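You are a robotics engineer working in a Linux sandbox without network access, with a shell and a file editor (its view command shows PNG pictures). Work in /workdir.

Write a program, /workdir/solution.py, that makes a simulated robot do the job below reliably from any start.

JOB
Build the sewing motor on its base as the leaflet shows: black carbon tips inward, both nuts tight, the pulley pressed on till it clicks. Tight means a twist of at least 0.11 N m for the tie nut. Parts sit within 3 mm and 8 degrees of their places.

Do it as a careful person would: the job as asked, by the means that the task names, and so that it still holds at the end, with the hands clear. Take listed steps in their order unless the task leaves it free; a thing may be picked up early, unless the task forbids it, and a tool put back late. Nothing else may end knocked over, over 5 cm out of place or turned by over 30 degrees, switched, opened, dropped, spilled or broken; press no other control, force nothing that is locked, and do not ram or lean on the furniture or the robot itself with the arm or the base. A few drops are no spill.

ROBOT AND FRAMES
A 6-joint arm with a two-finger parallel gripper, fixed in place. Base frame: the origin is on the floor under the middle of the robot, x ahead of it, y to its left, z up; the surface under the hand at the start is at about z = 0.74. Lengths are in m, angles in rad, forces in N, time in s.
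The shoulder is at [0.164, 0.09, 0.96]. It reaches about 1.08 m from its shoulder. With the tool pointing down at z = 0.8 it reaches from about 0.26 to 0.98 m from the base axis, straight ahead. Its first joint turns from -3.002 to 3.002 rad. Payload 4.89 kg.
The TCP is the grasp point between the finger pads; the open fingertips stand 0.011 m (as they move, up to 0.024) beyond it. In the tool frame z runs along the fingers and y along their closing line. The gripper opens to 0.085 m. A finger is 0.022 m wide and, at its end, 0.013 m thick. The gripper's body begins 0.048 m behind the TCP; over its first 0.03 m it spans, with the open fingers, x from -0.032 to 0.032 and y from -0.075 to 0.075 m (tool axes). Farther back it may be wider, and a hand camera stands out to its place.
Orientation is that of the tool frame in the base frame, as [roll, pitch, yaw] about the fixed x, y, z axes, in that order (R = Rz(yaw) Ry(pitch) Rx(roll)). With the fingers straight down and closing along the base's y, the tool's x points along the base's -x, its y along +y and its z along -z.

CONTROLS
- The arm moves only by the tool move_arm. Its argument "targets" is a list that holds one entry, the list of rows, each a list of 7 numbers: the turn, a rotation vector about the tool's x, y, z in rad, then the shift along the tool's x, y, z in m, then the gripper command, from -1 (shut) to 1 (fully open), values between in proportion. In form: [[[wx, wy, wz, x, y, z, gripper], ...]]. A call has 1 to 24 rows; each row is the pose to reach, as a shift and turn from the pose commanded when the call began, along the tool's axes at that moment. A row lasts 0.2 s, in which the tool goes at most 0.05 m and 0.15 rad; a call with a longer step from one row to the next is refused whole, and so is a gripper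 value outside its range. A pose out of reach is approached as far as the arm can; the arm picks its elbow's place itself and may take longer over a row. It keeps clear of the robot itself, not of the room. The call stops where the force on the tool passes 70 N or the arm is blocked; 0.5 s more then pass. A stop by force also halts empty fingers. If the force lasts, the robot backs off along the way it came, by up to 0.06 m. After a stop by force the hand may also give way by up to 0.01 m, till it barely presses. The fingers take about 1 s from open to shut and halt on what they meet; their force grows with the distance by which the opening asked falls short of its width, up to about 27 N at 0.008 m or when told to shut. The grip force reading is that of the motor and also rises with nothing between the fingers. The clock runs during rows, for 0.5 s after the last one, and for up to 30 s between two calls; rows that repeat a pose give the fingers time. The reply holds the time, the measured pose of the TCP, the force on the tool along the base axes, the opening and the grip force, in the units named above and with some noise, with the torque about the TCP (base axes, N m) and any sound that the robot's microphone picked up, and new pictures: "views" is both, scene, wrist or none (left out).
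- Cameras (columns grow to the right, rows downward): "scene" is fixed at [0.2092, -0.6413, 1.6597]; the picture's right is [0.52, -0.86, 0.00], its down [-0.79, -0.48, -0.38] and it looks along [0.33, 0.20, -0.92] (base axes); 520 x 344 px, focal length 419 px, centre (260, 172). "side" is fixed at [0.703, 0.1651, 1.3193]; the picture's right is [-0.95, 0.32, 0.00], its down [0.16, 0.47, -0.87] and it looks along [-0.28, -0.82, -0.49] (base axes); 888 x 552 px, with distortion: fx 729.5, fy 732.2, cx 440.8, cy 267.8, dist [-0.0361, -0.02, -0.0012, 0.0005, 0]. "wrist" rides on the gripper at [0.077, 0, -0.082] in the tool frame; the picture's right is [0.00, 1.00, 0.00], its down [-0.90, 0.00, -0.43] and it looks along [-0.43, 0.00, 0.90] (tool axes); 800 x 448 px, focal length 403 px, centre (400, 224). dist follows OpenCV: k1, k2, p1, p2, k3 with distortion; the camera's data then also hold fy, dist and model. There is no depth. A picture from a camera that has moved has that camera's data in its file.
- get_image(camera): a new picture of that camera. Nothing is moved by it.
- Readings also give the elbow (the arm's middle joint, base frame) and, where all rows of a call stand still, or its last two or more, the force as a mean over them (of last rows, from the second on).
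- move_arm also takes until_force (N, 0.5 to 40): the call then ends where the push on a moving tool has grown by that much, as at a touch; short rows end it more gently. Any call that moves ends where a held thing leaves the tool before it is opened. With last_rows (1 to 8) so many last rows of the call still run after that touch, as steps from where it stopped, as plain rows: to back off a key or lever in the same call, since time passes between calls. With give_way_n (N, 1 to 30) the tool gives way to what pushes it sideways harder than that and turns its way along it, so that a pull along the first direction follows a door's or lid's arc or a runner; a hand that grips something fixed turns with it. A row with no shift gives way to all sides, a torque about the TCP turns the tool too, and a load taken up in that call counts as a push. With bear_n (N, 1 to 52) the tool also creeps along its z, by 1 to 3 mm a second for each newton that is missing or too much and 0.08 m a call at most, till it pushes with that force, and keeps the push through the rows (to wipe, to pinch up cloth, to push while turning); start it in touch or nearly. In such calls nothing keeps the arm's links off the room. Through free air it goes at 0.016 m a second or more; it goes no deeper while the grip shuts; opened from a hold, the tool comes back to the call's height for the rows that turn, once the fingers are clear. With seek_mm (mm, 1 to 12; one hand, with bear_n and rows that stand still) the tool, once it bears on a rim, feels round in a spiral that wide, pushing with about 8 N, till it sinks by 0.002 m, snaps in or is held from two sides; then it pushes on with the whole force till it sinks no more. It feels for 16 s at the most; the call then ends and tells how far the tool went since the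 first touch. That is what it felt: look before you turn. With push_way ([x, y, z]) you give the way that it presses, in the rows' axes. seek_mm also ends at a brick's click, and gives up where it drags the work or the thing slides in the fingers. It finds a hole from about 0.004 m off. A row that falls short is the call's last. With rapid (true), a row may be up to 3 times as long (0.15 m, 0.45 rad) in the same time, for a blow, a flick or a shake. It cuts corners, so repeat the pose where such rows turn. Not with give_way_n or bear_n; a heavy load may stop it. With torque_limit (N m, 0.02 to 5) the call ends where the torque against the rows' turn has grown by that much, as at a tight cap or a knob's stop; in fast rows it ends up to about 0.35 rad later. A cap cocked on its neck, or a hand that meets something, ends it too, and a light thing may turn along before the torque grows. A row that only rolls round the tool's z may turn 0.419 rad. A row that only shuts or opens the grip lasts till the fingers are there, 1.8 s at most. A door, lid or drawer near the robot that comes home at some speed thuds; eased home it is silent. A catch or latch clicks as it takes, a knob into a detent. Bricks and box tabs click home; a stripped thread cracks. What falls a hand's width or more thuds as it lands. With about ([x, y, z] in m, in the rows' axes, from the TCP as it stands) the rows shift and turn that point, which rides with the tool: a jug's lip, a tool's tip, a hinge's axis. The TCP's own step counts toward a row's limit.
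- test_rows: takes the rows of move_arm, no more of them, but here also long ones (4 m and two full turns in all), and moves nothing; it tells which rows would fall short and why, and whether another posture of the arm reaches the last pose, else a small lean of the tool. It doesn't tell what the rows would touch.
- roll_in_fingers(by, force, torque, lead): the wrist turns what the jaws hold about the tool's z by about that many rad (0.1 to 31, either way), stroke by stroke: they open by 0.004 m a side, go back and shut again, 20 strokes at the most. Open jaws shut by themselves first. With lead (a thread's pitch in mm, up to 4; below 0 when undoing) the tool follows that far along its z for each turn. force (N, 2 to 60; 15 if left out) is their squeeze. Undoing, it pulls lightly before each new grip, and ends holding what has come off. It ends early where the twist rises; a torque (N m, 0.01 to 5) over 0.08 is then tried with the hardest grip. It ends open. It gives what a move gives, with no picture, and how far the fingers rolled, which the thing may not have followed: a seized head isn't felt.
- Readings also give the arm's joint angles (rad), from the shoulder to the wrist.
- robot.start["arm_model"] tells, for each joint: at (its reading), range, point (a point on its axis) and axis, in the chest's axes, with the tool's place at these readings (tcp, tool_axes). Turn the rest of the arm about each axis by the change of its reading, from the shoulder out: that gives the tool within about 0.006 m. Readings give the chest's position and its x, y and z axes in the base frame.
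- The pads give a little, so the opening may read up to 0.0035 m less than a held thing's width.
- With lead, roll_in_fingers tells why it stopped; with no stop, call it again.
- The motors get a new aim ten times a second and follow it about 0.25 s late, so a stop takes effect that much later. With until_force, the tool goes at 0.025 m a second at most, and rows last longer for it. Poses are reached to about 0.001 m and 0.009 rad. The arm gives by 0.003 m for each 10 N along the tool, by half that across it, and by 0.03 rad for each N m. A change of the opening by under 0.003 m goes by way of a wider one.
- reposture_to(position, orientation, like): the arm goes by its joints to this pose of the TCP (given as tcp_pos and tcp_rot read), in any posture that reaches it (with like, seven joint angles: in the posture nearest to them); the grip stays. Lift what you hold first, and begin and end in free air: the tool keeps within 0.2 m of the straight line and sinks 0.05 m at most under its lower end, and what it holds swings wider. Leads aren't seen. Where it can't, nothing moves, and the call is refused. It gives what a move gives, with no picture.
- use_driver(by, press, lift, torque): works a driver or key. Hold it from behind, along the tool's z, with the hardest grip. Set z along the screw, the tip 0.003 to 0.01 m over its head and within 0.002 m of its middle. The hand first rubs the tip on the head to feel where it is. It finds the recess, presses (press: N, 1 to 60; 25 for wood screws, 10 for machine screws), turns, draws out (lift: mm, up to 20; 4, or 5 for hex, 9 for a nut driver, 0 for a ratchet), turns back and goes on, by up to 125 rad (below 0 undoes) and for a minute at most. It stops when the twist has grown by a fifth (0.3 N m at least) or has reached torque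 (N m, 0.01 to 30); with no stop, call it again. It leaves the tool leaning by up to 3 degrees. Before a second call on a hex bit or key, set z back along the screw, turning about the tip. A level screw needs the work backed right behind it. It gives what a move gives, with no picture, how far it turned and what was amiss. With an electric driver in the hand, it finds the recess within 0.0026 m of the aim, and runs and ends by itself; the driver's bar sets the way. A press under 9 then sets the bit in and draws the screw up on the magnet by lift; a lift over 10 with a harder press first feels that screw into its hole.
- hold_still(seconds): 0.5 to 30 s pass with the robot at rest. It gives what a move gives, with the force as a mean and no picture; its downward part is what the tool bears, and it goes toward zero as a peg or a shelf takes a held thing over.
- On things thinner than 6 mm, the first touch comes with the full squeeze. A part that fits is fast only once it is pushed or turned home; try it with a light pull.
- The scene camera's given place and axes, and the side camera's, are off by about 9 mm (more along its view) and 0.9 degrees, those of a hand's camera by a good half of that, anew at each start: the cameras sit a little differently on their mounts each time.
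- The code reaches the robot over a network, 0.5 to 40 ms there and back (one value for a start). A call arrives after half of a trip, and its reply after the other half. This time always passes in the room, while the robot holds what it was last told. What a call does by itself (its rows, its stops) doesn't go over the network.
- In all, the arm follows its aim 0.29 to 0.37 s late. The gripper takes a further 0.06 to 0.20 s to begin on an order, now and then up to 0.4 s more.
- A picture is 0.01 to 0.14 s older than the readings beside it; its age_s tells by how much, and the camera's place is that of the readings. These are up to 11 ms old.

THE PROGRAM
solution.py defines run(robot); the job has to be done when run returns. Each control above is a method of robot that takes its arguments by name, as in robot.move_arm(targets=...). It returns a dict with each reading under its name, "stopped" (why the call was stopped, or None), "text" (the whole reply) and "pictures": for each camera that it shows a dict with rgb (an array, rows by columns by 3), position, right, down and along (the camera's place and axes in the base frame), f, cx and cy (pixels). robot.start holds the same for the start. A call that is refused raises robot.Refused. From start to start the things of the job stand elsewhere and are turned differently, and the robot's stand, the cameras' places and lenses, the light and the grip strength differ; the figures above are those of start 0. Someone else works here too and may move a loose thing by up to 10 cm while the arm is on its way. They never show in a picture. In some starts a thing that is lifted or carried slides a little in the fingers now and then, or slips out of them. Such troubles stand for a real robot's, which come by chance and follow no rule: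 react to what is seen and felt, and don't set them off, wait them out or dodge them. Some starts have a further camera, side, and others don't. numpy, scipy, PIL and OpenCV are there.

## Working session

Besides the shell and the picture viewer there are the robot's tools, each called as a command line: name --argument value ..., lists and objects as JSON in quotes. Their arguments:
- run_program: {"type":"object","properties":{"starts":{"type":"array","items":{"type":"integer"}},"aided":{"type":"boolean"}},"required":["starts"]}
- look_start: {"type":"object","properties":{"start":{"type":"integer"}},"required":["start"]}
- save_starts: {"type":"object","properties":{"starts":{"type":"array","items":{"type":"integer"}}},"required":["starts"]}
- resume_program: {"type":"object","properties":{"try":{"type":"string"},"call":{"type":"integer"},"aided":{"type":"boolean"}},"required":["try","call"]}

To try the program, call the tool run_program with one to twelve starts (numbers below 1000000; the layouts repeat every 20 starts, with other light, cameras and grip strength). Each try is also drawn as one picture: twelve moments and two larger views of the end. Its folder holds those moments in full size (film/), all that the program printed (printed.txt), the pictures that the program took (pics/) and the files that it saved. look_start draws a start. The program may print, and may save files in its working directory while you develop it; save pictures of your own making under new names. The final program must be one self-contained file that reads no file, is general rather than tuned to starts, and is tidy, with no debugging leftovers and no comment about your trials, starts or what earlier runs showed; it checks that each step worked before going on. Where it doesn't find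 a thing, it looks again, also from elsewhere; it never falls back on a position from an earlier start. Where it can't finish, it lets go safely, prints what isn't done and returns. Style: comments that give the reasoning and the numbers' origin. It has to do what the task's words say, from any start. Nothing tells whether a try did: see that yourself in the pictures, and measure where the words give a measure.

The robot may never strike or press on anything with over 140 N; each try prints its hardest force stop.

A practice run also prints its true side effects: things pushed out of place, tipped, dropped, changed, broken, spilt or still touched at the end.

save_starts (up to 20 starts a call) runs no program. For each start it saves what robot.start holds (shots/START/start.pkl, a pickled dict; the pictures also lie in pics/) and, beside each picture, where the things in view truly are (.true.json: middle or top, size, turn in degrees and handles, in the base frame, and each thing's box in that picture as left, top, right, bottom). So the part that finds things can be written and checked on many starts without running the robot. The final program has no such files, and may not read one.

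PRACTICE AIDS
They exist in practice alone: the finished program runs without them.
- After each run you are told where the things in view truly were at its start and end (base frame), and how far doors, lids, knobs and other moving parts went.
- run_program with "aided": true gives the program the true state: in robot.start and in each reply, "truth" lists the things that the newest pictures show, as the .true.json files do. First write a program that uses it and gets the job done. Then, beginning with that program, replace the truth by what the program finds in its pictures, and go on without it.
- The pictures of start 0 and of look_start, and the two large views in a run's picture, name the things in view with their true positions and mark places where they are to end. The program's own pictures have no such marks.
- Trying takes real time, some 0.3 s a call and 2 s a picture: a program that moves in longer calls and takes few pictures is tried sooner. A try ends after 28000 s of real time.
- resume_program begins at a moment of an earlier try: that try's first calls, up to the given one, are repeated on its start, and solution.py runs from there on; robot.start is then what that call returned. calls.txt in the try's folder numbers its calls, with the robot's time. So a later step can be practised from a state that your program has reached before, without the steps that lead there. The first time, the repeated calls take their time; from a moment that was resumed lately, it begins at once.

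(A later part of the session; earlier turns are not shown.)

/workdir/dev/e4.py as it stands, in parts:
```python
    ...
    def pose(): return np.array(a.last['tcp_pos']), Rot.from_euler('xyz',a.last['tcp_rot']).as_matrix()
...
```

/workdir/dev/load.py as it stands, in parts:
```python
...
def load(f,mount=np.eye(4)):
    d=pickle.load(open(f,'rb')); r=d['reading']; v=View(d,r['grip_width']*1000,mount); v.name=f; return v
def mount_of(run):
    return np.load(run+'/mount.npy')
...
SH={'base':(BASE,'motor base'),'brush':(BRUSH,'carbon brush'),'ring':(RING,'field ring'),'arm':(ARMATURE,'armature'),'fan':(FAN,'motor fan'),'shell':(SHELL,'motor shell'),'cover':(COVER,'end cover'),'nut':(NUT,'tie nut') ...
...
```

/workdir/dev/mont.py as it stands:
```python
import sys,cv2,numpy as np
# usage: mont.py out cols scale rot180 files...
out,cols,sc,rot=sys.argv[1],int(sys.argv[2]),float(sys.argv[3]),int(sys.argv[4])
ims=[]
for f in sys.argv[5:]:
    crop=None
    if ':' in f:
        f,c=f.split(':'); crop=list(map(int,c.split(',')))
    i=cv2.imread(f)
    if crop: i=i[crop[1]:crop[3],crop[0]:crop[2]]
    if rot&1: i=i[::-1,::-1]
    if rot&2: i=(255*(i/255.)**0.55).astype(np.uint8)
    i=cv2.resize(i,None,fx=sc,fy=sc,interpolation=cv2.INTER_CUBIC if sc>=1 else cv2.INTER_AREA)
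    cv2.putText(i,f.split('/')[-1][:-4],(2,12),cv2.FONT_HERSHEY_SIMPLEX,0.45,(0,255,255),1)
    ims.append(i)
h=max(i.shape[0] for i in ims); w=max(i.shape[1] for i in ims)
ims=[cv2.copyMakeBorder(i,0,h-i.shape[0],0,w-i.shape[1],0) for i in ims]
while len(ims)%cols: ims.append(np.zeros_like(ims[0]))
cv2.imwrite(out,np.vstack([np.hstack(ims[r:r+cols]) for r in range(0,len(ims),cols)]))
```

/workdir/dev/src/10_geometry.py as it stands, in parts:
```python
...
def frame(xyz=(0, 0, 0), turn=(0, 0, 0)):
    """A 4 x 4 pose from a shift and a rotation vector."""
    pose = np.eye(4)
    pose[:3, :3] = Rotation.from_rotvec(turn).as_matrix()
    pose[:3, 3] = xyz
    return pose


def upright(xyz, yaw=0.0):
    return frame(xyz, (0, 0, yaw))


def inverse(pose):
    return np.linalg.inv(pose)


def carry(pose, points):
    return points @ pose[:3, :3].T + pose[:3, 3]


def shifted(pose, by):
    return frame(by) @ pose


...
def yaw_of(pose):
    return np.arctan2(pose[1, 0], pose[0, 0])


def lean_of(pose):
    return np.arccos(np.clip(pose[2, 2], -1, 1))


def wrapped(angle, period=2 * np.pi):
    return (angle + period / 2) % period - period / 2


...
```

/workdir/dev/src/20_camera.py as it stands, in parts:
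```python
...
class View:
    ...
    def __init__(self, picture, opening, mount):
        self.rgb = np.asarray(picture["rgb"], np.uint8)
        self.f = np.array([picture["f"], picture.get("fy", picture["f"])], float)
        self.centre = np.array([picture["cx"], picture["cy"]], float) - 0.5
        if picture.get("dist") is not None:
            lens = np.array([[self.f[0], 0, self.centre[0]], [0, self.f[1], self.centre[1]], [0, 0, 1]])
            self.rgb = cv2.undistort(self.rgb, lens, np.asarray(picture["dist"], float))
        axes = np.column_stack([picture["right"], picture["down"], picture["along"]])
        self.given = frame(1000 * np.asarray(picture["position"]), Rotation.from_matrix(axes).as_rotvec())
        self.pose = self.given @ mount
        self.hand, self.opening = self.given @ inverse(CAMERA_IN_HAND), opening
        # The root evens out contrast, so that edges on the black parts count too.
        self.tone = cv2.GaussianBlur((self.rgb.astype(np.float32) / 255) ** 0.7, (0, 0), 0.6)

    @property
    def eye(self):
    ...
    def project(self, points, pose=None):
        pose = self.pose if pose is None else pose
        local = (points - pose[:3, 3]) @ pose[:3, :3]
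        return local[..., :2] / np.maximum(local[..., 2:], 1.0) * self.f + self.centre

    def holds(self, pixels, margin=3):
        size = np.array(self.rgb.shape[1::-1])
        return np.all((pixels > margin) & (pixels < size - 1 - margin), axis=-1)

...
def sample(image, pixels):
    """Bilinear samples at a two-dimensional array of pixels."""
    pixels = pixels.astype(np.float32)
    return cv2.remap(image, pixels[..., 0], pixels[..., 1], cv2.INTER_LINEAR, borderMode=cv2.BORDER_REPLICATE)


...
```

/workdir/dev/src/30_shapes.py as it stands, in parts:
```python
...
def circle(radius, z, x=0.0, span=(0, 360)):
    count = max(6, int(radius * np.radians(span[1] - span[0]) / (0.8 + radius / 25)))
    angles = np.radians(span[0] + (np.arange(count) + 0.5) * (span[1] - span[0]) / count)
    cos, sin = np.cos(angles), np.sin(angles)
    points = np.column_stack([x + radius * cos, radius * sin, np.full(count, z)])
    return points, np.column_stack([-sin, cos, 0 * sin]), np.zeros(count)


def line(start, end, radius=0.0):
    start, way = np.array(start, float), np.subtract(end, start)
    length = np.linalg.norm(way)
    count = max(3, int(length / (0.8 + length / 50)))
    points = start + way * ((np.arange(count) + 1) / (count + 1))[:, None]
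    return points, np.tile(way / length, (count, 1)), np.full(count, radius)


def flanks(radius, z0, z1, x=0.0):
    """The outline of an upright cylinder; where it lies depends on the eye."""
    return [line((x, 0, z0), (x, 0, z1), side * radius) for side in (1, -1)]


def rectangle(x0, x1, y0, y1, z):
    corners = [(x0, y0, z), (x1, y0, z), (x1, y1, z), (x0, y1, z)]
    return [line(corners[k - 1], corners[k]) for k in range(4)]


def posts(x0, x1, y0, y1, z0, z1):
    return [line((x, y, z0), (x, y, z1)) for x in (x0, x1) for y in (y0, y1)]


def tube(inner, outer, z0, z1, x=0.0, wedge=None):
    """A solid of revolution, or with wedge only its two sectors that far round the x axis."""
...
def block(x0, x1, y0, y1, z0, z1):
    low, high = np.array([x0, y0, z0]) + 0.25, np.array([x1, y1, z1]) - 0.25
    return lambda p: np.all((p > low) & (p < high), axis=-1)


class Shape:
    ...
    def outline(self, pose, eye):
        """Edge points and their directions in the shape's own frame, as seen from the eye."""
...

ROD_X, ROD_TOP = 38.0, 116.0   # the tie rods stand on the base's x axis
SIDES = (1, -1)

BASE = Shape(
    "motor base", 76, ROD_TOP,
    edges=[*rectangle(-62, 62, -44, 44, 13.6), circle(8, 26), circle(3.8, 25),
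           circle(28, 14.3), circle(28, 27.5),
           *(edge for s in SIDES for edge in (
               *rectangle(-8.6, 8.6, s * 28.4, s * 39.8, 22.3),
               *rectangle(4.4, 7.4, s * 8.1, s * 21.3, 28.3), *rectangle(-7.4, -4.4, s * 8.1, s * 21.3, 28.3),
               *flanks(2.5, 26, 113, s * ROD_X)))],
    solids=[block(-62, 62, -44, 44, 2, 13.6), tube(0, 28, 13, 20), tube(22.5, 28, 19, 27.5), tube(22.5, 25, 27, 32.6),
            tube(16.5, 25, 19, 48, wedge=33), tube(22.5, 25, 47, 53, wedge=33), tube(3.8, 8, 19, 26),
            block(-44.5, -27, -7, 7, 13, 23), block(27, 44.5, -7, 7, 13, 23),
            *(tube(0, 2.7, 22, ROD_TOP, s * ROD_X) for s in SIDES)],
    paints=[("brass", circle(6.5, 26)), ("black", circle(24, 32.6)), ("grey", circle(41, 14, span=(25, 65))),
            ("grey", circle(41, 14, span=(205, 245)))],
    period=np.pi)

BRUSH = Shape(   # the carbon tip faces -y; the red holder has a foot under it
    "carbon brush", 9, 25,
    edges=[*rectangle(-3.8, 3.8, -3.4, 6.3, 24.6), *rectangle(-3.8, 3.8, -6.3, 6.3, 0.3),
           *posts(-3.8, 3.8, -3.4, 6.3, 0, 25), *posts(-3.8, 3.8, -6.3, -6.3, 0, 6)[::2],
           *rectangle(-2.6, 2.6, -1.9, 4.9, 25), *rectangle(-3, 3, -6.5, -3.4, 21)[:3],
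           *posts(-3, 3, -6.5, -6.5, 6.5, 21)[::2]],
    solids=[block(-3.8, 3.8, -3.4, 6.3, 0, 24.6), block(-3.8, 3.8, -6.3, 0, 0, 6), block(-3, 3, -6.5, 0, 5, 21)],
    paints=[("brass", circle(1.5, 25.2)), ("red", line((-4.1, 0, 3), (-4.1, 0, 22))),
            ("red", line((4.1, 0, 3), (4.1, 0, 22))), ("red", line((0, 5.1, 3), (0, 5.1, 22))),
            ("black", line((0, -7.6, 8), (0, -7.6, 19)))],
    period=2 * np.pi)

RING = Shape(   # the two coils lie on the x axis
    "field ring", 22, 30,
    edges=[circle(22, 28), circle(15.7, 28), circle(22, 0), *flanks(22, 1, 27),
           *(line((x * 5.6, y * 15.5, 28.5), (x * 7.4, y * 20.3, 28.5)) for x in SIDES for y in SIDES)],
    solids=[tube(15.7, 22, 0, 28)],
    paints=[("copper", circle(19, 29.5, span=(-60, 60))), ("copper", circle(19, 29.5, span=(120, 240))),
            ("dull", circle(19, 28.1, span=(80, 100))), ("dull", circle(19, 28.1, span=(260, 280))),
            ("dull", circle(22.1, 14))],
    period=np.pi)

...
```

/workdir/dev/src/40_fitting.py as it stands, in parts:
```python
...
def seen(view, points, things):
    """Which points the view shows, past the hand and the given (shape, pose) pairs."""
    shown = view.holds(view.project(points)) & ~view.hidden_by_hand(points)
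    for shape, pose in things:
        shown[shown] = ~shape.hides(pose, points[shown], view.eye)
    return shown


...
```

View /workdir/v/a.png

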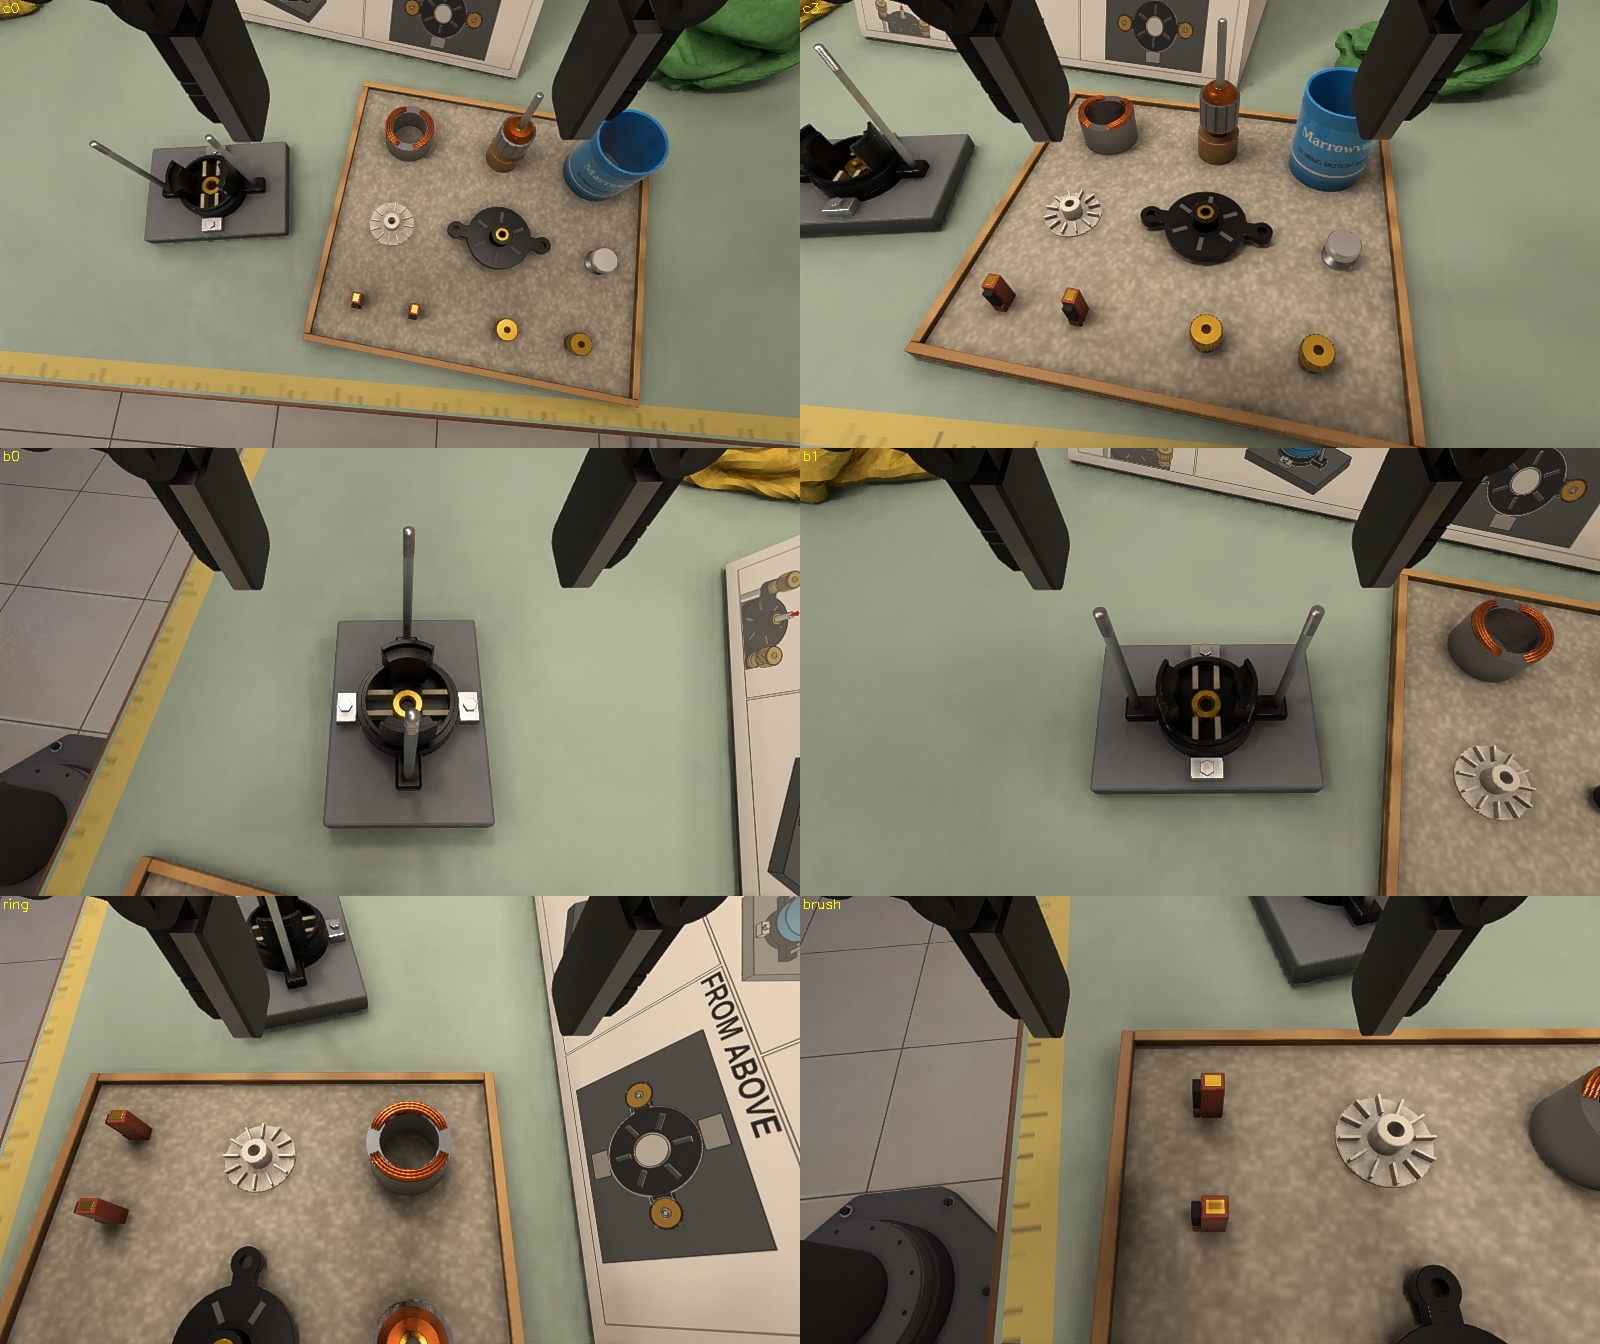

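```bash
cd /workdir && python3 - <<'E'
import re
s=open('dev/src/30_shapes.py').read()
i=s.index('ROD_X, ROD_TOP')
s=s[:i]+'''ROD_X, ROD_TOP = 38.0, 116.0   # the tie rods stand on the base's x axis
SIDES = (1, -1)

BASE = Shape(
    "motor base", 76, ROD_TOP,
    edges=[*rectangle(-62, 62, -44, 44, 13.9), circle(8, 26.4), circle(3.7, 23.4),
           circle(27.9, 15.5), circle(27.9, 28.9),
           *(edge for s in SIDES for edge in (
               *rectangle(-8.35, 8.35, s * 28.65, s * 39.2, 22.2),
               *rectangle(4.5, 7.5, s * 8.1, s * 21.8, 28.15), *rectangle(-7.5, -4.5, s * 8.1, s * 21.8, 28.15),
               *flanks(2.35, 26, 113, s * ROD_X)))],
    solids=[block(-62, 62, -44, 44, 2, 13.9), tube(0, 27.9, 13, 20), tube(22.5, 27.9, 19, 28.9),
            tube(22.5, 25, 27, 32.6), tube(16.5, 25, 19, 48, wedge=33), tube(22.5, 25, 47, 53, wedge=33),
            tube(3.8, 8, 19, 26.4), block(-44.5, -27, -7, 7, 13, 23), block(27, 44.5, -7, 7, 13, 23),
            *(tube(0, 2.35, 22, ROD_TOP, s * ROD_X) for s in SIDES)],
    paints=[("brass", circle(6.5, 26.5)), ("black", circle(24, 32.7)),
            *(("grey", circle(48, 14, span=(at - 12, at + 12))) for at in (35, 145, 215, 325))],
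    period=np.pi)

BRUSH = Shape(   # the carbon tip faces -y; the red holder has a foot under it
    "carbon brush", 9, 25,
    edges=[*rectangle(-3.77, 3.77, -3.15, 5.95, 24.55), *rectangle(-3.8, 3.8, -6.5, 5.9, 0.5),
           *posts(-3.6, 3.6, -3.15, 5.95, 0, 25), *posts(-3.6, 3.6, -6.3, -6.3, 0, 6)[::2],
           *rectangle(-2.37, 2.37, -1.5, 4.6, 25.2), *rectangle(-2.8, 2.8, -6.4, -3.4, 21.6)[:3],
           *posts(-2.8, 2.8, -6.4, -6.4, 6.5, 21.6)[::2]],
    solids=[block(-3.6, 3.6, -3.15, 5.9, 0, 24.55), block(-3.6, 3.6, -6.3, 0, 0, 6), block(-2.8, 2.8, -6.4, 0, 5, 21.6)],
    paints=[("brass", line((0, 0, 25.3), (0, 3, 25.3))), ("red", line((-3.9, 1.5, 3), (-3.9, 1.5, 22))),
            ("red", line((3.9, 1.5, 3), (3.9, 1.5, 22))), ("red", line((0, 6.1, 3), (0, 6.1, 22))),
            ("black", line((0, -6.5, 8), (0, -6.5, 20))), ("black", line((-1.5, -5, 21.7), (1.5, -5, 21.7)))],
    period=2 * np.pi)

RING = Shape(   # the two coils lie on the x axis
    "field ring", 22, 30,
    edges=[circle(21.75, 27.5), circle(15.85, 27.2), circle(22, 1), *flanks(21.9, 1, 27),
           *(line((x * 5.6, y * 15.5, 28.5), (x * 7.4, y * 20.3, 28.5)) for x in SIDES for y in SIDES)],
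    solids=[tube(15.85, 21.8, 0, 27.4)],
    paints=[("copper", circle(19, 29.5, span=(-60, 60))), ("copper", circle(19, 29.5, span=(120, 240))),
            ("grey", circle(19, 28.1, span=(80, 100))), ("grey", circle(19, 28.1, span=(260, 280))),
            ("grey", circle(22.1, 14))],
    period=np.pi)

SHAFT_TOP = 107.0
ARMATURE = Shape(
    "armature", 15, SHAFT_TOP,
    edges=[*flanks(2.97, 63, 105), circle(2, 106.9), circle(4.76, 61.7), circle(14.45, 53.8), circle(12.67, 54.1),
           circle(13.5, 26.7), *flanks(14.4, 28, 53)],
    solids=[tube(0, 2.97, 0, 106.4), tube(0, 14.4, 28, 53.8), tube(0, 10, 51, 57), tube(0, 4.7, 56, 61.7),
            tube(0, 8, 8, 29)],
    paints=[("copper", circle(9, 58)), ("grey", circle(14.6, 40))])

FAN = Shape(
    "motor fan", 20, 13,
    edges=[circle(6.87, 12.5), circle(3.2, 12.9), circle(19.85, 1.6), *flanks(6.9, 2, 12.5)],
    solids=[tube(3.2, 6.87, 0, 12.6), tube(3.2, 19.85, 0, 1.6)],
    paints=[("pale", circle(5.2, 13.1)), ("pale", circle(15, 1.7))])

SHELL = Shape(
    "motor shell", 28, 68,
    edges=[circle(27.85, 67.6), circle(25.5, 66.9), circle(28, 0.55), circle(25.55, 0.9), *flanks(28.1, 1, 67)],
    solids=[tube(25.55, 27.9, 0, 67.2)],
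    paints=[("blue", circle(26.9, 68.1)), ("blue", circle(28.1, 56)), ("blue", circle(25.4, 50))])

COVER = Shape(   # the two ears lie on the x axis
    "end cover", 46, 21,
    edges=[circle(5.48, 21.05), circle(3.2, 21.15),
           *(edge for s, at in ((1, 0), (-1, 180)) for edge in (
               circle(27.9, 9.55, span=(at + 15, at + 165)), circle(27.9, 4.35, span=(at + 15, at + 165)),
               circle(7.4, 9.45, s * ROD_X, (at - 130, at + 130)), circle(7.4, 4.25, s * ROD_X, (at - 130, at + 130)),
               circle(3.05, 9.85, s * ROD_X)))],
    solids=[tube(3.2, 27.9, 4.3, 9.6), tube(3.2, 9, 9, 21), tube(3.2, 25, 0, 5),
            *(tube(3.05, 7.4, 4.3, 9.5, s * ROD_X) for s in SIDES)],
    paints=[("brass", circle(4.4, 21.2)), ("black", circle(25, 10.1)),
            *(("black", circle(5.3, 10.1, s * ROD_X)) for s in SIDES)],
    period=np.pi)

NUT = Shape(
    "tie nut", 9.2, 17,
    edges=[circle(9.05, 16.3), circle(2.7, 17), circle(9.2, 8.9), circle(7.5, 0.15), *flanks(9.2, 9, 16.3)],
    solids=[tube(2.7, 9.1, 8.9, 16.5), tube(2.7, 6, 0, 9), tube(2.7, 7.5, 0, 2)],
    paints=[("brass", circle(6, 17.1)), ("brass", circle(9.3, 12))])

PULLEY = Shape(
    "belt pulley", 11, 16,
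    edges=[circle(10.05, 15.9), circle(11, 9.9), circle(11.05, 0.1), *flanks(11, 9.9, 15)],
    solids=[tube(0, 11, 9.9, 15), tube(0, 10.05, 14, 15.9), tube(0, 6, 0, 10), tube(0, 11, 0, 1)],
    paints=[("steel", circle(7, 16.1)), ("steel", circle(3, 16.1))])


'''
open('dev/src/30_shapes.py','w').write(s)
E
cat > dev/t_col.py <<'E'
exec(open('dev/load.py').read())
import collections
st=collections.defaultdict(list); poses={}
for run in sorted(glob.glob('runs/006*')):
    T=pickle.load(open(run+'/T.pk','rb')); M=mount_of(run)
    V=[load(f,M) for f in sorted(glob.glob(run+'/*.pkl'))]
    things=[]
    for k,(S,n) in SH.items():
        for nm in ([n,n+'2'] if k in('nut','brush') else [n]):
            t=T[nm]; g=upright([t['centre'][0]*1000,t['centre'][1]*1000,739.8+(0 if k=='base' else FELT)],np.radians(t['yaw']))
            p,s=fit(S,g,[v for v in V if v.holds(v.project(g[:3,3]),20)][:10]); things.append((S,p)); poses[run,nm]=p
    for S,p in things:
        for j,(c,(pts,_,_)) in enumerate(S.paints):
            for v in V:
                W=carry(p,pts); ok=seen(v,W,things)
                if ok.sum(): st[S.name,j,c].append(sample(v.rgb,v.project(W[ok])[None])[0])
    for v in V:
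        c=np.array(T['end cover']['centre'])*1000; W=carry(upright([c[0],c[1],745.5]),circle(55,0)[0]); ok=seen(v,W,things)
        if ok.sum(): st['felt',run[-7:],''].append(sample(v.rgb,v.project(W[ok])[None])[0])
        c=poses[run,'motor base']; W=carry(c,circle(85,0,span=(-100,-80))[0]); ok=seen(v,W,things)
        if ok.sum(): st['bench',run[-7:],''].append(sample(v.rgb,v.project(W[ok])[None])[0])
pickle.dump(poses,open('dev/poses006.pk','wb'))
for k,v in st.items():
    a=np.vstack(v); h=cv2.cvtColor((a[None]/255).astype(np.float32),cv2.COLOR_RGB2HSV)[0]; h[:,0]=(h[:,0]+60)%360-60
    q=np.percentile(h,[5,25,50,75,95],axis=0)
    print(f'{str(k):36s}','H',q[:,0].round(0),'S',q[:,1],'V',q[:,2])
E
python3 dev/t_col.py
```

```text
('motor base', 0, 'brass')           H [38. 39. 40. 44. 58.] S [0.44 0.61 0.7  0.76 0.82] V [0.3  0.57 0.73 0.95 1.  ]
('motor base', 1, 'black')           H [12. 26. 30. 37. 60.] S [0.05 0.1  0.14 0.19 0.31] V [0.07 0.11 0.15 0.22 0.35]
('motor base', 2, 'grey')            H [  0.  27.  30.  40. 142.] S [0.01 0.03 0.05 0.1  0.12] V [0.34 0.38 0.43 0.46 0.51]
('motor base', 3, 'grey')            H [  0.  28.  33.  40. 150.] S [0.01 0.03 0.05 0.09 0.12] V [0.31 0.39 0.43 0.47 0.51]
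('motor base', 4, 'grey')            H [-30.  27.  30.  48. 240.] S [0.01 0.02 0.04 0.09 0.11] V [0.29 0.34 0.41 0.44 0.5 ]
('motor base', 5, 'grey')            H [-30.  24.  30.  40. 180.] S [0.01 0.02 0.04 0.09 0.11] V [0.3  0.35 0.42 0.44 0.51]
('carbon brush', 0, 'brass')         H [37. 38. 40. 42. 59.] S [0.18 0.72 0.77 0.79 0.83] V [0.31 0.5  0.67 0.91 1.  ]
('carbon brush', 1, 'red')           H [13. 14. 15. 19. 25.] S [0.48 0.6  0.69 0.74 0.79] V [0.23 0.29 0.35 0.4  0.55]
('carbon brush', 2, 'red')           H [13. 14. 15. 16. 21.] S [0.48 0.57 0.66 0.71 0.77] V [0.18 0.23 0.27 0.31 0.4 ]
('carbon brush', 3, 'red')           H [13. 15. 16. 21. 27.] S [0.31 0.49 0.58 0.67 0.75] V [0.23 0.29 0.35 0.44 0.59]
('carbon brush', 4, 'black')         H [17. 25. 30. 33. 36.] S [0.19 0.25 0.31 0.4  0.67] V [0.07 0.1  0.16 0.26 0.41]
('carbon brush', 5, 'black')         H [ 0. 14. 18. 22. 30.] S [0.07 0.17 0.31 0.5  0.64] V [0.14 0.18 0.21 0.26 0.47]
('field ring', 0, 'copper')          H [19. 20. 21. 23. 28.] S [0.58 0.72 0.8  0.85 0.94] V [0.4  0.49 0.58 0.69 0.85]
('field ring', 1, 'copper')          H [18. 20. 21. 22. 25.] S [0.61 0.73 0.79 0.84 0.91] V [0.38 0.48 0.56 0.67 0.83]
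('field ring', 2, 'grey')            H [-31.  10.  20.  26. 231.] S [0.02 0.04 0.07 0.12 0.26] V [0.33 0.38 0.45 0.57 0.67]
('field ring', 3, 'grey')            H [-20.  16.  25.  30.  60.] S [0.02 0.05 0.09 0.16 0.4 ] V [0.34 0.4  0.47 0.55 0.64]
('field ring', 4, 'grey')            H [27. 32. 34. 36. 41.] S [0.15 0.18 0.22 0.25 0.3 ] V [0.24 0.28 0.32 0.39 0.54]
('armature', 0, 'copper')            H [20. 21. 22. 23. 25.] S [0.66 0.81 0.86 0.91 0.99] V [0.31 0.37 0.42 0.49 0.75]
('armature', 1, 'grey')              H [28. 31. 33. 36. 40.] S [0.13 0.18 0.22 0.26 0.35] V [0.21 0.28 0.33 0.41 0.58]
('motor fan', 0, 'pale')             H [31. 33. 35. 40. 60.] S [0.06 0.13 0.16 0.19 0.22] V [0.71 0.82 0.91 0.97 1.  ]
('motor fan', 1, 'pale')             H [31. 33. 34. 36. 40.] S [0.13 0.16 0.19 0.22 0.33] V [0.26 0.55 0.68 0.78 0.9 ]
('motor shell', 0, 'blue')           H [198. 202. 203. 205. 207.] S [0.37 0.49 0.56 0.62 0.69] V [0.46 0.58 0.65 0.71 0.85]
('motor shell', 1, 'blue')           H [ 82. 196. 200. 203. 207.] S [0.05 0.18 0.37 0.55 0.65] V [0.31 0.38 0.44 0.5  0.58]
('motor shell', 2, 'blue')           H [205. 208. 211. 214. 231.] S [0.1  0.57 0.72 0.82 0.9 ] V [0.19 0.24 0.27 0.33 0.41]
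('end cover', 0, 'brass')            H [36. 38. 39. 42. 56.] S [0.38 0.57 0.64 0.72 0.8 ] V [0.46 0.55 0.68 0.9  1.  ]
('end cover', 1, 'black')            H [ 0. 24. 30. 34. 48.] S [0.05 0.1  0.15 0.2  0.29] V [0.09 0.12 0.16 0.24 0.37]
('end cover', 2, 'black')            H [ 0. 24. 30. 33. 48.] S [0.05 0.1  0.15 0.21 0.31] V [0.1  0.13 0.18 0.26 0.44]
('end cover', 3, 'black')            H [ 0. 24. 30. 34. 48.] S [0.06 0.12 0.16 0.22 0.33] V [0.09 0.11 0.15 0.19 0.42]
('tie nut', 0, 'brass')              H [37. 38. 39. 41. 56.] S [0.42 0.75 0.79 0.81 0.85] V [0.27 0.39 0.56 0.84 1.  ]
('tie nut', 1, 'brass')              H [32. 34. 35. 36. 38.] S [0.36 0.48 0.59 0.72 0.84] V [0.26 0.32 0.36 0.41 0.53]
('belt pulley', 0, 'steel')          H [  0.  27.  31.  35. 120.] S [0.   0.07 0.11 0.15 0.19] V [0.42 0.58 0.67 0.89 1.  ]
('belt pulley', 1, 'steel')          H [  0.  27.  31.  35. 113.] S [0.   0.07 0.11 0.15 0.19] V [0.41 0.58 0.67 0.88 1.  ]
('felt', '_start1', '')              H [34. 35. 36. 37. 38.] S [0.21 0.22 0.23 0.24 0.25] V [0.57 0.65 0.69 0.75 0.82]
('bench', '_start1', '')             H [83. 85. 86. 87. 88.] S [0.12 0.13 0.13 0.13 0.13] V [0.69 0.7  0.75 0.77 0.79]
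('felt', 'start13', '')              H [32. 33. 34. 35. 36.] S [0.19 0.2  0.21 0.22 0.23] V [0.47 0.54 0.6  0.65 0.72]
('bench', 'start13', '')             H [86. 88. 90. 92. 93.] S [0.1  0.1  0.1  0.11 0.11] V [0.57 0.58 0.6  0.64 0.69]
('felt', 'start17', '')              H [33. 34. 35. 36. 38.] S [0.18 0.19 0.2  0.21 0.22] V [0.44 0.5  0.57 0.63 0.69]
('bench', 'start17', '')             H [ 94.  96.  99. 101. 105.] S [0.09 0.1  0.1  0.11 0.11] V [0.5  0.56 0.6  0.65 0.72]
('felt', 'start18', '')              H [36. 37. 38. 39. 41.] S [0.23 0.24 0.25 0.27 0.28] V [0.46 0.55 0.61 0.67 0.76]
('bench', 'start18', '')             H [101. 102. 103. 105. 106.] S [0.12 0.12 0.12 0.13 0.13] V [0.64 0.66 0.69 0.72 0.73]
('felt', '_start3', '')              H [32. 33. 34. 35. 36.] S [0.25 0.27 0.28 0.28 0.3 ] V [0.49 0.55 0.59 0.64 0.71]
('bench', '_start3', '')             H [67. 69. 70. 73. 75.] S [0.14 0.14 0.15 0.15 0.15] V [0.56 0.59 0.62 0.64 0.68]
('felt', '_start5', '')              H [31. 32. 33. 34. 35.] S [0.27 0.28 0.29 0.3  0.31] V [0.48 0.55 0.59 0.65 0.72]
('bench', '_start5', '')             H [60. 63. 66. 67. 69.] S [0.14 0.15 0.15 0.15 0.16] V [0.51 0.52 0.61 0.64 0.66]
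('felt', '_start8', '')              H [33. 34. 35. 36. 37.] S [0.25 0.26 0.27 0.28 0.29] V [0.48 0.55 0.59 0.64 0.7 ]
('bench', '_start8', '')             H [70. 72. 74. 76. 78.] S [0.14 0.15 0.15 0.16 0.16] V [0.48 0.51 0.55 0.59 0.61]
('felt', '_start9', '')              H [34. 34. 35. 36. 37.] S [0.2  0.21 0.22 0.23 0.24] V [0.6  0.67 0.72 0.78 0.89]
('bench', '_start9', '')             H [81. 83. 85. 86. 88.] S [0.12 0.12 0.12 0.12 0.13] V [0.72 0.74 0.77 0.78 0.82]
```

```bash
cd /workdir && cat > dev/src/45_search.py <<'E'
# ---------------------------------------------------------------- finding things

def ramp(value, start, end):
    return np.clip((value - start) / (end - start), 0, 1)


def colour_layers(rgb):
    """For each paint, how well every pixel matches it. The bounds span what the parts measure
    in hue (degrees), saturation and value under dim and bright light."""
    hue, sat, val = cv2.split(cv2.cvtColor(rgb.astype(np.float32) / 255, cv2.COLOR_RGB2HSV))
    hue = (hue + 60) % 360 - 60
    vivid = ramp(sat, 0.38, 0.55) * ramp(val, 0.1, 0.18)
    glare = ramp(val, 0.95, 1) * ramp(sat, 0.15, 0.3)
    return {"brass": np.maximum(vivid, glare) * ramp(hue, 27, 33) * ramp(hue, 72, 62),
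            "copper": vivid * ramp(hue, 10, 16) * ramp(hue, 32, 27),
            "red": vivid * ramp(hue, -10, 2) * ramp(hue, 28, 21),
            "blue": ramp(sat, 0.15, 0.35) * ramp(hue, 175, 190) * ramp(hue, 240, 225),
            "black": ramp(val, 0.42, 0.22) * ramp(sat, 0.6, 0.4),
            "grey": ramp(sat, 0.35, 0.2) * ramp(val, 0.15, 0.27) * ramp(val, 0.68, 0.52),
            "pale": ramp(sat, 0.33, 0.23) * ramp(val, 0.4, 0.7),
            "steel": ramp(sat, 0.3, 0.15) * ramp(val, 0.25, 0.4)}


def edge_layers(tone):
    """How clear an edge passes within a pixel of each pixel, for eight directions across it."""
    dx, dy = (cv2.Sobel(tone, cv2.CV_32F, *order, scale=1 / 8) for order in ((1, 0), (0, 1)))
    layers = []
    for angle in np.arange(8) * np.pi / 8:
        cos, sin = np.float32(np.cos(angle)), np.float32(np.sin(angle))
        across = np.sum((dx * cos + dy * sin) ** 2, axis=2)
        along = np.sum((dy * cos - dx * sin) ** 2, axis=2)
        layers.append(cv2.dilate(across / (across + 3 * along + 0.045 ** 2), np.ones((3, 3))))
    return layers


def cues(shape, pose, view, others=(), most=1000):
    """The visible paints and edges of a posed shape: two lists of (points, layer that should show them)."""
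    if view.layers is None:
        view.layers = colour_layers(view.rgb) | dict(enumerate(edge_layers(view.tone)))
    things = [(shape, pose), *others]
    paints = []
    for colour, (points, *_) in shape.paints:
        points = carry(pose, points[::-(-len(points) * 5 // most)])
        paints.append((points[seen(view, points, things)], view.layers[colour]))
    points, tangents = (column[::-(-len(column) // most)] for column in shape.outline(pose, view.eye))
    along = view.project(carry(pose, points + tangents)) - view.project(carry(pose, points))
    direction = np.round(np.arctan2(along[:, 0], -along[:, 1]) * 8 / np.pi) % 8
    points = carry(pose, points)
    shown = seen(view, points, things)
    edges = [(points[shown & (direction == k)], view.layers[k]) for k in range(8)]
    return [[cue for cue in kind if len(cue[0])] for kind in (paints, edges)]


def likeness(shape, pose, views, shifts, others=(), most=1000):
    """How well the pictures show the shape's paints, and its edges, at each of these shifts from the pose."""
    paint, edge, paint_count, edge_count = 0.0, 0.0, 1e-9, 1e-9
    for view in views:
        paints, edges = cues(shape, pose, view, others, most)
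        for points, layer in paints:
            paint = paint + sample(layer, view.project(points + shifts[:, None])).mean(axis=1)
            paint_count += 1
        for points, layer in edges:
            edge = edge + sample(layer, view.project(points + shifts[:, None])).sum(axis=1)
            edge_count += len(points)
    return paint / paint_count + np.zeros(len(shifts)), edge / edge_count + np.zeros(len(shifts))
E
echo
```

```text
(no output)
```

```bash
cd /workdir && python3 - <<'E'
s=open('dev/src/45_search.py').read()
i=s.index('def likeness')
s=s[:i]+'''def likeness(shape, pose, views, shifts, others=(), most=1000):
    """How well the pictures show the shape's paints, and its edges, at each of these shifts from the pose."""
    paints, edges = [], []
    for view in views:
        for found, kind in zip((paints, edges), cues(shape, pose, view, others, most)):
            found += [sample(layer, view.project(points + shifts[:, None])) for points, layer in kind]
    if not paints or not edges:
        return np.zeros((2, len(shifts)))
    return np.mean([paint.mean(axis=1) for paint in paints], axis=0), np.hstack(edges).mean(axis=1)


def disc_of_shifts(reach, step):
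    x, y = np.meshgrid(*2 * [np.arange(-(reach // step), reach // step + 1) * step])
    return np.column_stack([x.ravel(), y.ravel(), 0 * x.ravel()])[np.hypot(x, y).ravel() <= reach]


def turned(shape, pose, step):
    """The pose turned about the upright in steps (degrees), till the shape looks the same again."""
    period = shape.period or (np.radians(step) if lean_of(pose) < 0.1 or lean_of(pose) > 3 else 2 * np.pi)
    at = frame(pose[:3, 3])
    return [at @ upright((0, 0, 0), yaw) @ inverse(at) @ pose for yaw in np.arange(0, period - 1e-6, np.radians(step))]


def merit(shape, pose, views, support, others=()):
    """One figure from 0 to 1 for a fitted pose: both the edges and the paints have to be there."""
    return support * np.sqrt(likeness(shape, pose, views, np.zeros((1, 3)), others)[0][0])


def search(shape, middle, reach, views, others=(), count=4):
    """The best few places of a shape within reach of the middle pose, at its height and lean.
    Returns (merit, pose) pairs, the best first."""
    shifts = disc_of_shifts(reach, 2.0)
    # The first paint is the most telling one; it rules out most places cheaply.
    colour, (points, *_) = shape.paints[0]
    points = carry(middle, points[::max(1, len(points) // 8)])
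    key = np.zeros(len(shifts))
    for view in views:
        for k in range(0, len(shifts), 30000):
            pixels = view.project(points + shifts[k:k + 30000, None])
            key[k:k + 30000] += np.mean(sample(layers_of(view)[colour], pixels) * view.holds(pixels), axis=1)
    for _, pose in others:
        key[np.linalg.norm(middle[:2, 3] + shifts[:, :2] - pose[:2, 3], axis=1) < 10] = 0
    shifts = shifts[np.argsort(-key)[:min(30000, np.count_nonzero(key > 0.15 * len(views)))]]
    if not len(shifts):
        return []
    score = np.max([np.prod(likeness(shape, pose, views, shifts, most=60), axis=0)
                    for pose in turned(shape, middle, 30)], axis=0)
    found, nearby = [], disc_of_shifts(3.0, 1.0)
    for _ in range(count):
        best = np.argmax(score)
        if score[best] <= 0.03:
            break
        score[np.linalg.norm(shifts - shifts[best], axis=1) < 12] = 0
        poses = turned(shape, shifted(middle, shifts[best]), 6)
        scores = np.array([np.prod(likeness(shape, pose, views, nearby, most=150), axis=0) for pose in poses])
        turn, shift = np.unravel_index(np.argmax(scores), scores.shape)
        pose, support = fit(shape, shifted(poses[turn], nearby[shift]), views, others=others, reaches=(3, 2, 1.2, 1.2))
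        found.append((merit(shape, pose, views, support, others), pose))
    return sorted(found, key=lambda pair: -pair[0])


'''
s=s.replace('''def cues(shape, pose, view, others=(), most=1000):''','''def layers_of(view):
    if view.layers is None:
        view.layers = colour_layers(view.rgb) | dict(enumerate(edge_layers(view.tone)))
    return view.layers


def cues(shape, pose, view, others=(), most=1000):''').replace('''    if view.layers is None:
        view.layers = colour_layers(view.rgb) | dict(enumerate(edge_layers(view.tone)))
    things = [(shape, pose), *others]
    paints = []''','''    things, layers, paints = [(shape, pose), *others], layers_of(view), []''').replace('view.layers[colour]','layers[colour]').replace('view.layers[k]','layers[k]')
open('dev/src/45_search.py','w').write(s)
s=open('dev/src/20_camera.py').read()
s=s.replace("** 0.7, (0, 0), 0.6)\n","** 0.7, (0, 0), 0.6)\n        self.layers = None  # colour and edge maps, made when a search needs them\n")
open('dev/src/20_camera.py','w').write(s)
E
cat > dev/t_search.py <<'E'
exec(open('dev/load.py').read())
poses=pickle.load(open('dev/poses006.pk','rb'))
for run in sorted(glob.glob('runs/006*'))[:int(sys.argv[1])]:
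    M=mount_of(run); V=[load(f'{run}/{n}.pkl',M) for n in sys.argv[2].split(',')]
    c=(2*poses[run,'end cover'][:3,3]+poses[run,'motor base'][:3,3])/3; line=run[-7:]
    for k,(S,n) in SH.items():
        t=time.time(); F=search(S,upright([c[0]+20,c[1]-10,739.8+(0 if k=='base' else FELT)]),330,V); t=time.time()-t
        tr=[poses[run,m] for m in (n,n+'2') if (run,m) in poses]
        line+=f' |{k} '+' '.join(f"{m:.2f}{'*' if any(gap(p,q)<2 and (not S.period or abs(wrapped(yaw_of(p)-yaw_of(q),S.period))<0.12) for q in tr) else '~' if any(gap(p,q)<3 for q in tr) else ''}" for m,p in F[:len(tr)+1])+f' {t:.1f}s'
    print(line)
E
python3 dev/t_search.py 8 ov,c0
```

```text
_start1 |base 0.77* 0.30 4.9s |brush 0.52* 0.47* 0.28 3.2s |ring 0.60* 0.23 1.8s |arm 0.64* 0.17 0.4s |fan 0.86* 0.27 0.8s |shell 0.70* 0.18 0.4s |cover 0.73* 0.40 2.2s |nut 0.71* 0.61* 0.41 0.5s |pulley 0.76* 0.43 0.7s
start13 |base 0.83* 0.34 5.0s |brush 0.58* 0.57* 0.36 4.0s |ring 0.70* 0.24 2.0s |arm 0.67* 0.20 0.6s |fan 0.87* 0.30 0.9s |shell 0.73* 0.22 0.4s |cover 0.78* 0.38 2.4s |nut 0.68* 0.57* 0.41 0.5s |pulley 0.75* 0.44 0.8s
start17 |base 0.73* 0.27 6.6s |brush 0.47* 0.45* 0.31 4.1s |ring 0.68* 0.20 2.1s |arm 0.61* 0.17 0.6s |fan 0.76* 0.24 1.1s |shell 0.65* 0.11 0.6s |cover 0.76* 0.36 3.5s |nut 0.64* 0.51* 0.36 0.6s |pulley 0.73* 0.36 0.9s
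start18 |base 0.73* 0.31 7.1s |brush 0.29 0.27~ 0.24 3.9s |ring 0.58* 0.18 1.8s |arm 0.56* 0.18 0.5s |fan 0.82* 0.27 1.0s |shell 0.65* 0.27 0.4s |cover 0.58* 0.41 2.7s |nut 0.58* 0.48* 0.34 0.6s |pulley 0.62* 0.35 0.8s
_start3 |base 0.77* 0.28 7.9s |brush 0.53* 0.49* 0.28 3.5s |ring 0.65* 0.21 1.8s |arm 0.60* 0.17 0.4s |fan 0.82* 0.27 0.9s |shell 0.67* 0.23 0.4s |cover 0.73* 0.38 2.2s |nut 0.70* 0.63* 0.39 0.4s |pulley 0.65* 0.38 0.6s
_start5 |base 0.81* 0.32 6.2s |brush 0.55* 0.53* 0.27 3.9s |ring 0.67* 0.18 1.8s |arm 0.61* 0.17 0.4s |fan 0.80* 0.27 0.8s |shell 0.12 0.00* 0.2s |cover 0.79* 0.32 2.1s |nut 0.73* 0.56* 0.40 0.4s |pulley 0.71* 0.35 0.7s
_start8 |base 0.75* 0.32 6.4s |brush 0.46* 0.41* 0.25 4.4s |ring 0.64* 0.21 2.2s |arm 0.59* 0.15 0.7s |fan 0.84* 0.27 1.4s |shell 0.63* 0.10 0.6s |cover 0.71* 0.37 3.3s |nut 0.69* 0.56* 0.37 0.4s |pulley 0.74* 0.33 0.6s
_start9 |base 0.81* 0.28 5.0s |brush 0.60* 0.58* 0.30 3.4s |ring 0.66* 0.24 1.6s |arm 0.71* 0.21 0.4s |fan 0.82* 0.35 0.8s |shell 0.74* 0.32 0.5s |cover 0.75* 0.38 2.1s |nut 0.65* 0.54* 0.38 0.4s |pulley 0.83* 0.45 0.6s
```

```bash
cd /workdir && python3 dev/t_search.py 8 c0,c2,c3,c4 & (cd /workdir; python3 dev/mont.py v/a.png 2 1 1 runs/006_start18/{ov,c0,c3,brush}.png runs/006_start5/{ov,c0}.png); wait
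```

```text
_start1 |base 0.14 0.13 10.6s |brush 0.64* 0.64* 0.21 10.3s |ring 0.54* 0.18 4.7s |arm 0.62* 0.14 0.9s |fan 0.76* 0.26 1.6s |shell 0.71* 0.18 0.8s |cover 0.73* 0.24 3.9s |nut 0.68* 0.65* 0.20 0.7s |pulley 0.70* 0.29 1.3s
start13 |base 0.73* 0.12 7.8s |brush 0.71* 0.70* 0.23 8.0s |ring 0.62* 0.20 3.2s |arm 0.64* 0.23 0.8s |fan 0.77* 0.24 1.5s |shell 0.72* 0.20 0.8s |cover 0.80* 0.29 4.0s |nut 0.71* 0.71* 0.17 0.9s |pulley 0.75* 0.32 1.3s
start17 |base 0.66* 0.14 10.9s |brush 0.65* 0.63* 0.20 7.6s |ring 0.56* 0.14 4.0s |arm 0.61* 0.17 0.8s |fan 0.71* 0.22 1.4s |shell 0.69* 0.17 0.8s |cover 0.71* 0.28 3.9s |nut 0.63* 0.59* 0.18 0.7s |pulley 0.67* 0.28 1.2s
start18 |base 0.62* 0.11 7.7s |brush 0.56* 0.55* 0.20 7.8s |ring 0.56* 0.16 3.2s |arm 0.57* 0.16 0.8s |fan 0.71* 0.23 1.4s |shell 0.66* 0.17 0.8s |cover 0.69* 0.28 4.2s |nut 0.62* 0.58* 0.18 0.8s |pulley 0.62* 0.26 1.3s
_start3 |base 0.68* 0.21 10.7s |brush 0.66* 0.66* 0.22 6.7s |ring 0.56* 0.18 3.1s |arm 0.58* 0.15 0.8s |fan 0.74* 0.21 2.0s |shell 0.69* 0.17 1.3s |cover 0.72* 0.25 5.3s |nut 0.60* 0.60* 0.19 0.8s |pulley 0.62* 0.27 1.4s
_start5 |base 0.15 0.09 8.8s |brush 0.66* 0.65* 0.22 6.5s |ring 0.57* 0.13 3.6s |arm 0.57* 0.19 0.8s |fan 0.70* 0.23 1.4s |shell 0.72* 0.16 0.7s |cover 0.78* 0.23 3.3s |nut 0.69* 0.65* 0.17 0.7s |pulley 0.67* 0.33 1.2s
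_start8 |base 0.67* 0.22 7.9s |brush 0.60* 0.59* 0.20 6.9s |ring 0.51* 0.18 4.5s |arm 0.53* 0.14 1.2s |fan 0.70* 0.22 1.9s |shell 0.59* 0.16 1.2s |cover 0.63* 0.31 6.1s |nut 0.62* 0.60* 0.18 1.1s |pulley 0.59* 0.22 1.9s
_start9 |base 0.75* 0.17 11.5s |brush 0.65* 0.64* 0.24 7.3s |ring 0.58* 0.18 3.2s |arm 0.57* 0.24 0.9s |fan 0.74* 0.27 1.3s |shell 0.61* 0.20 0.8s |cover 0.73* 0.28 3.9s |nut 0.70* 0.69* 0.15 0.7s |pulley 0.67* 0.32 1.2s
```

View /workdir/v/a.png

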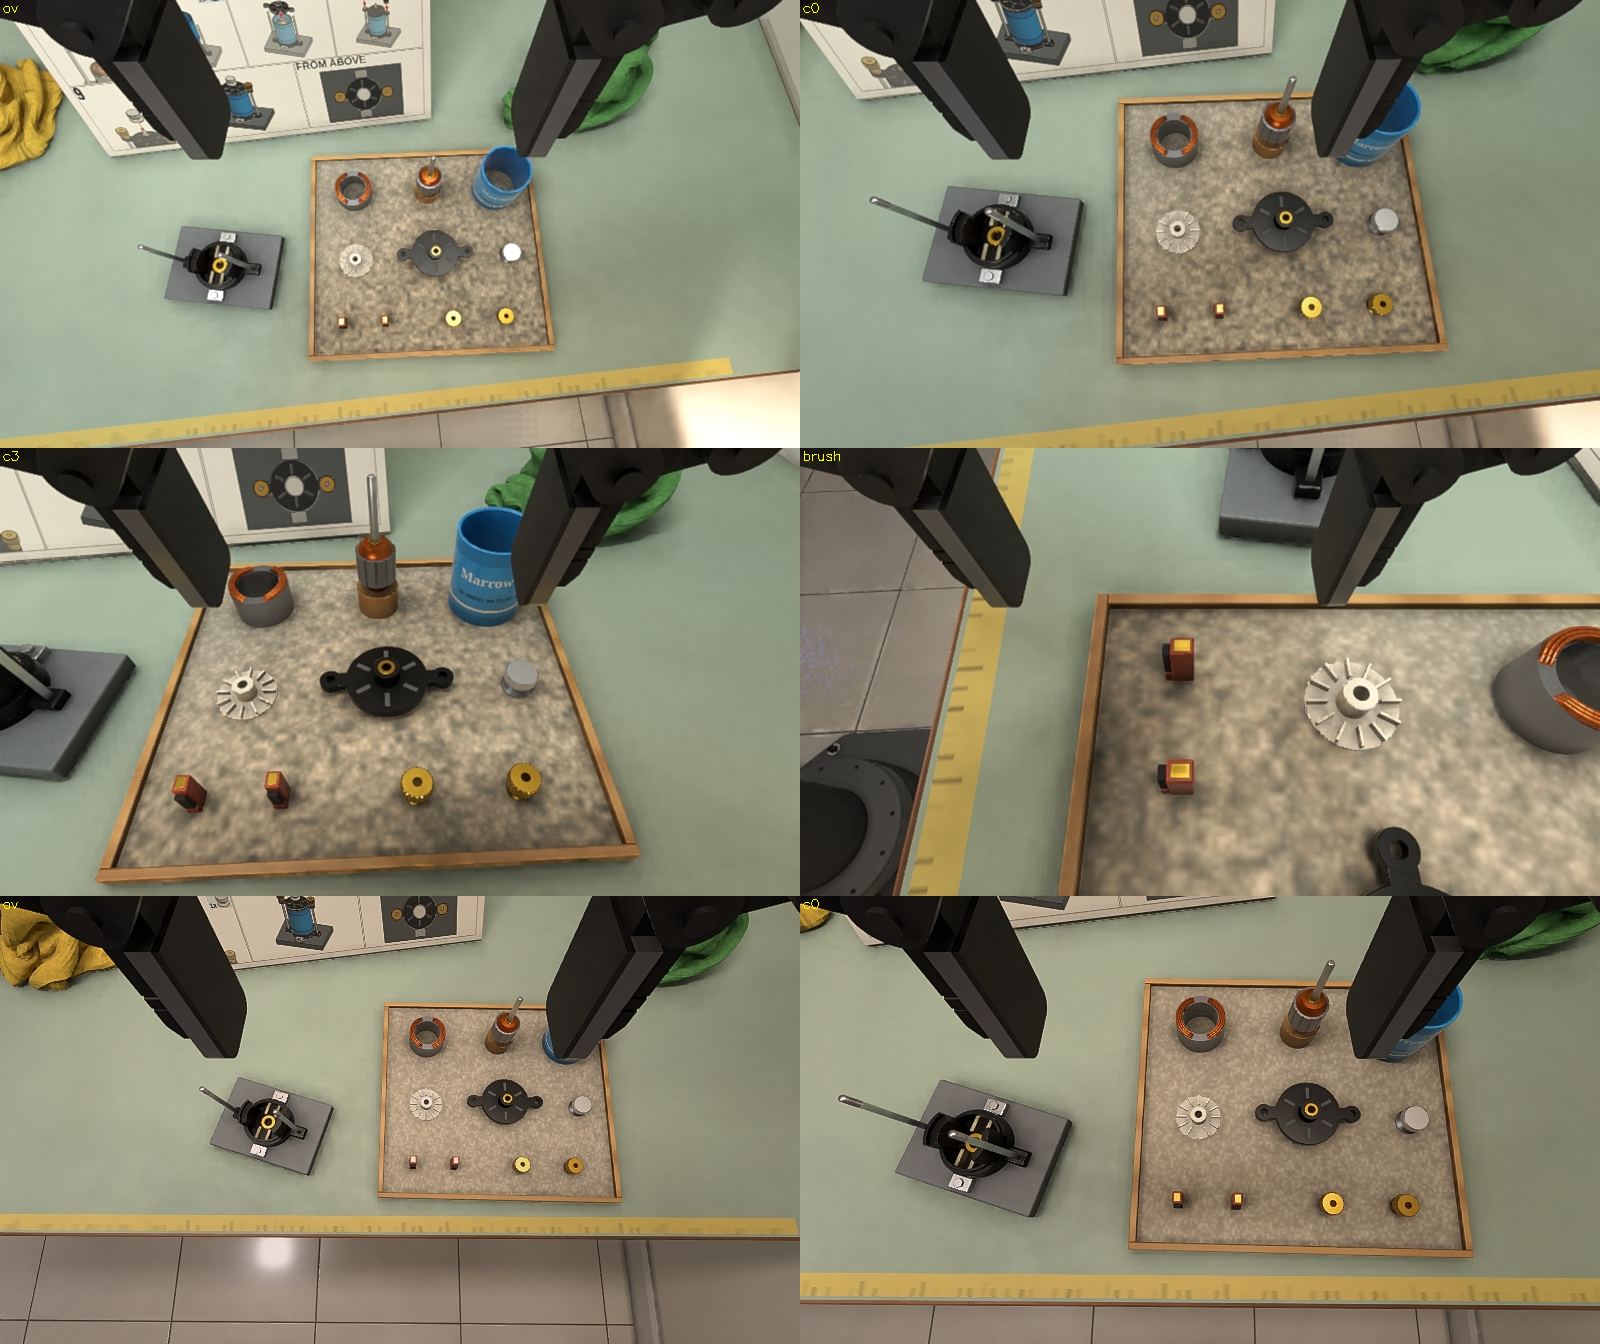

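```bash
cd /workdir && ls runs/006_start3 runs/006_start3/film | head -80; python3 dev/mont.py v/a.png 2 1 2 start0/pics/000_side.png start0/pics/000_scene.png $(ls runs/006_start3/film/* | sed -n '6p;8p')
```

```text
runs/006_start3:
T.pk
arm.pkl
arm.png
b0.pkl
b0.png
b1.pkl
b1.png
b2.pkl
b2.png
brush.pkl
brush.png
c0.pkl
c0.png
c1.pkl
c1.png
c2.pkl
c2.png
c3.pkl
c3.png
c4.pkl
c4.png
c5.pkl
c5.png
calls.txt
cover.pkl
cover.png
fan.pkl
fan.png
film
film.png
mount.npy
nut.pkl
nut.png
ov.pkl
ov.png
pics
printed.txt
pulley.pkl
pulley.png
ring.pkl
ring.png
shell.pkl
shell.png
solution.py

runs/006_start3/film:
00_0s.png
01_4s.png
02_10s.png
03_20s.png
04_26s.png
05_32s.png
06_37s.png
07_42s.png
08_49s.png
09_60s.png
10_67s.png
11_67s.png
```

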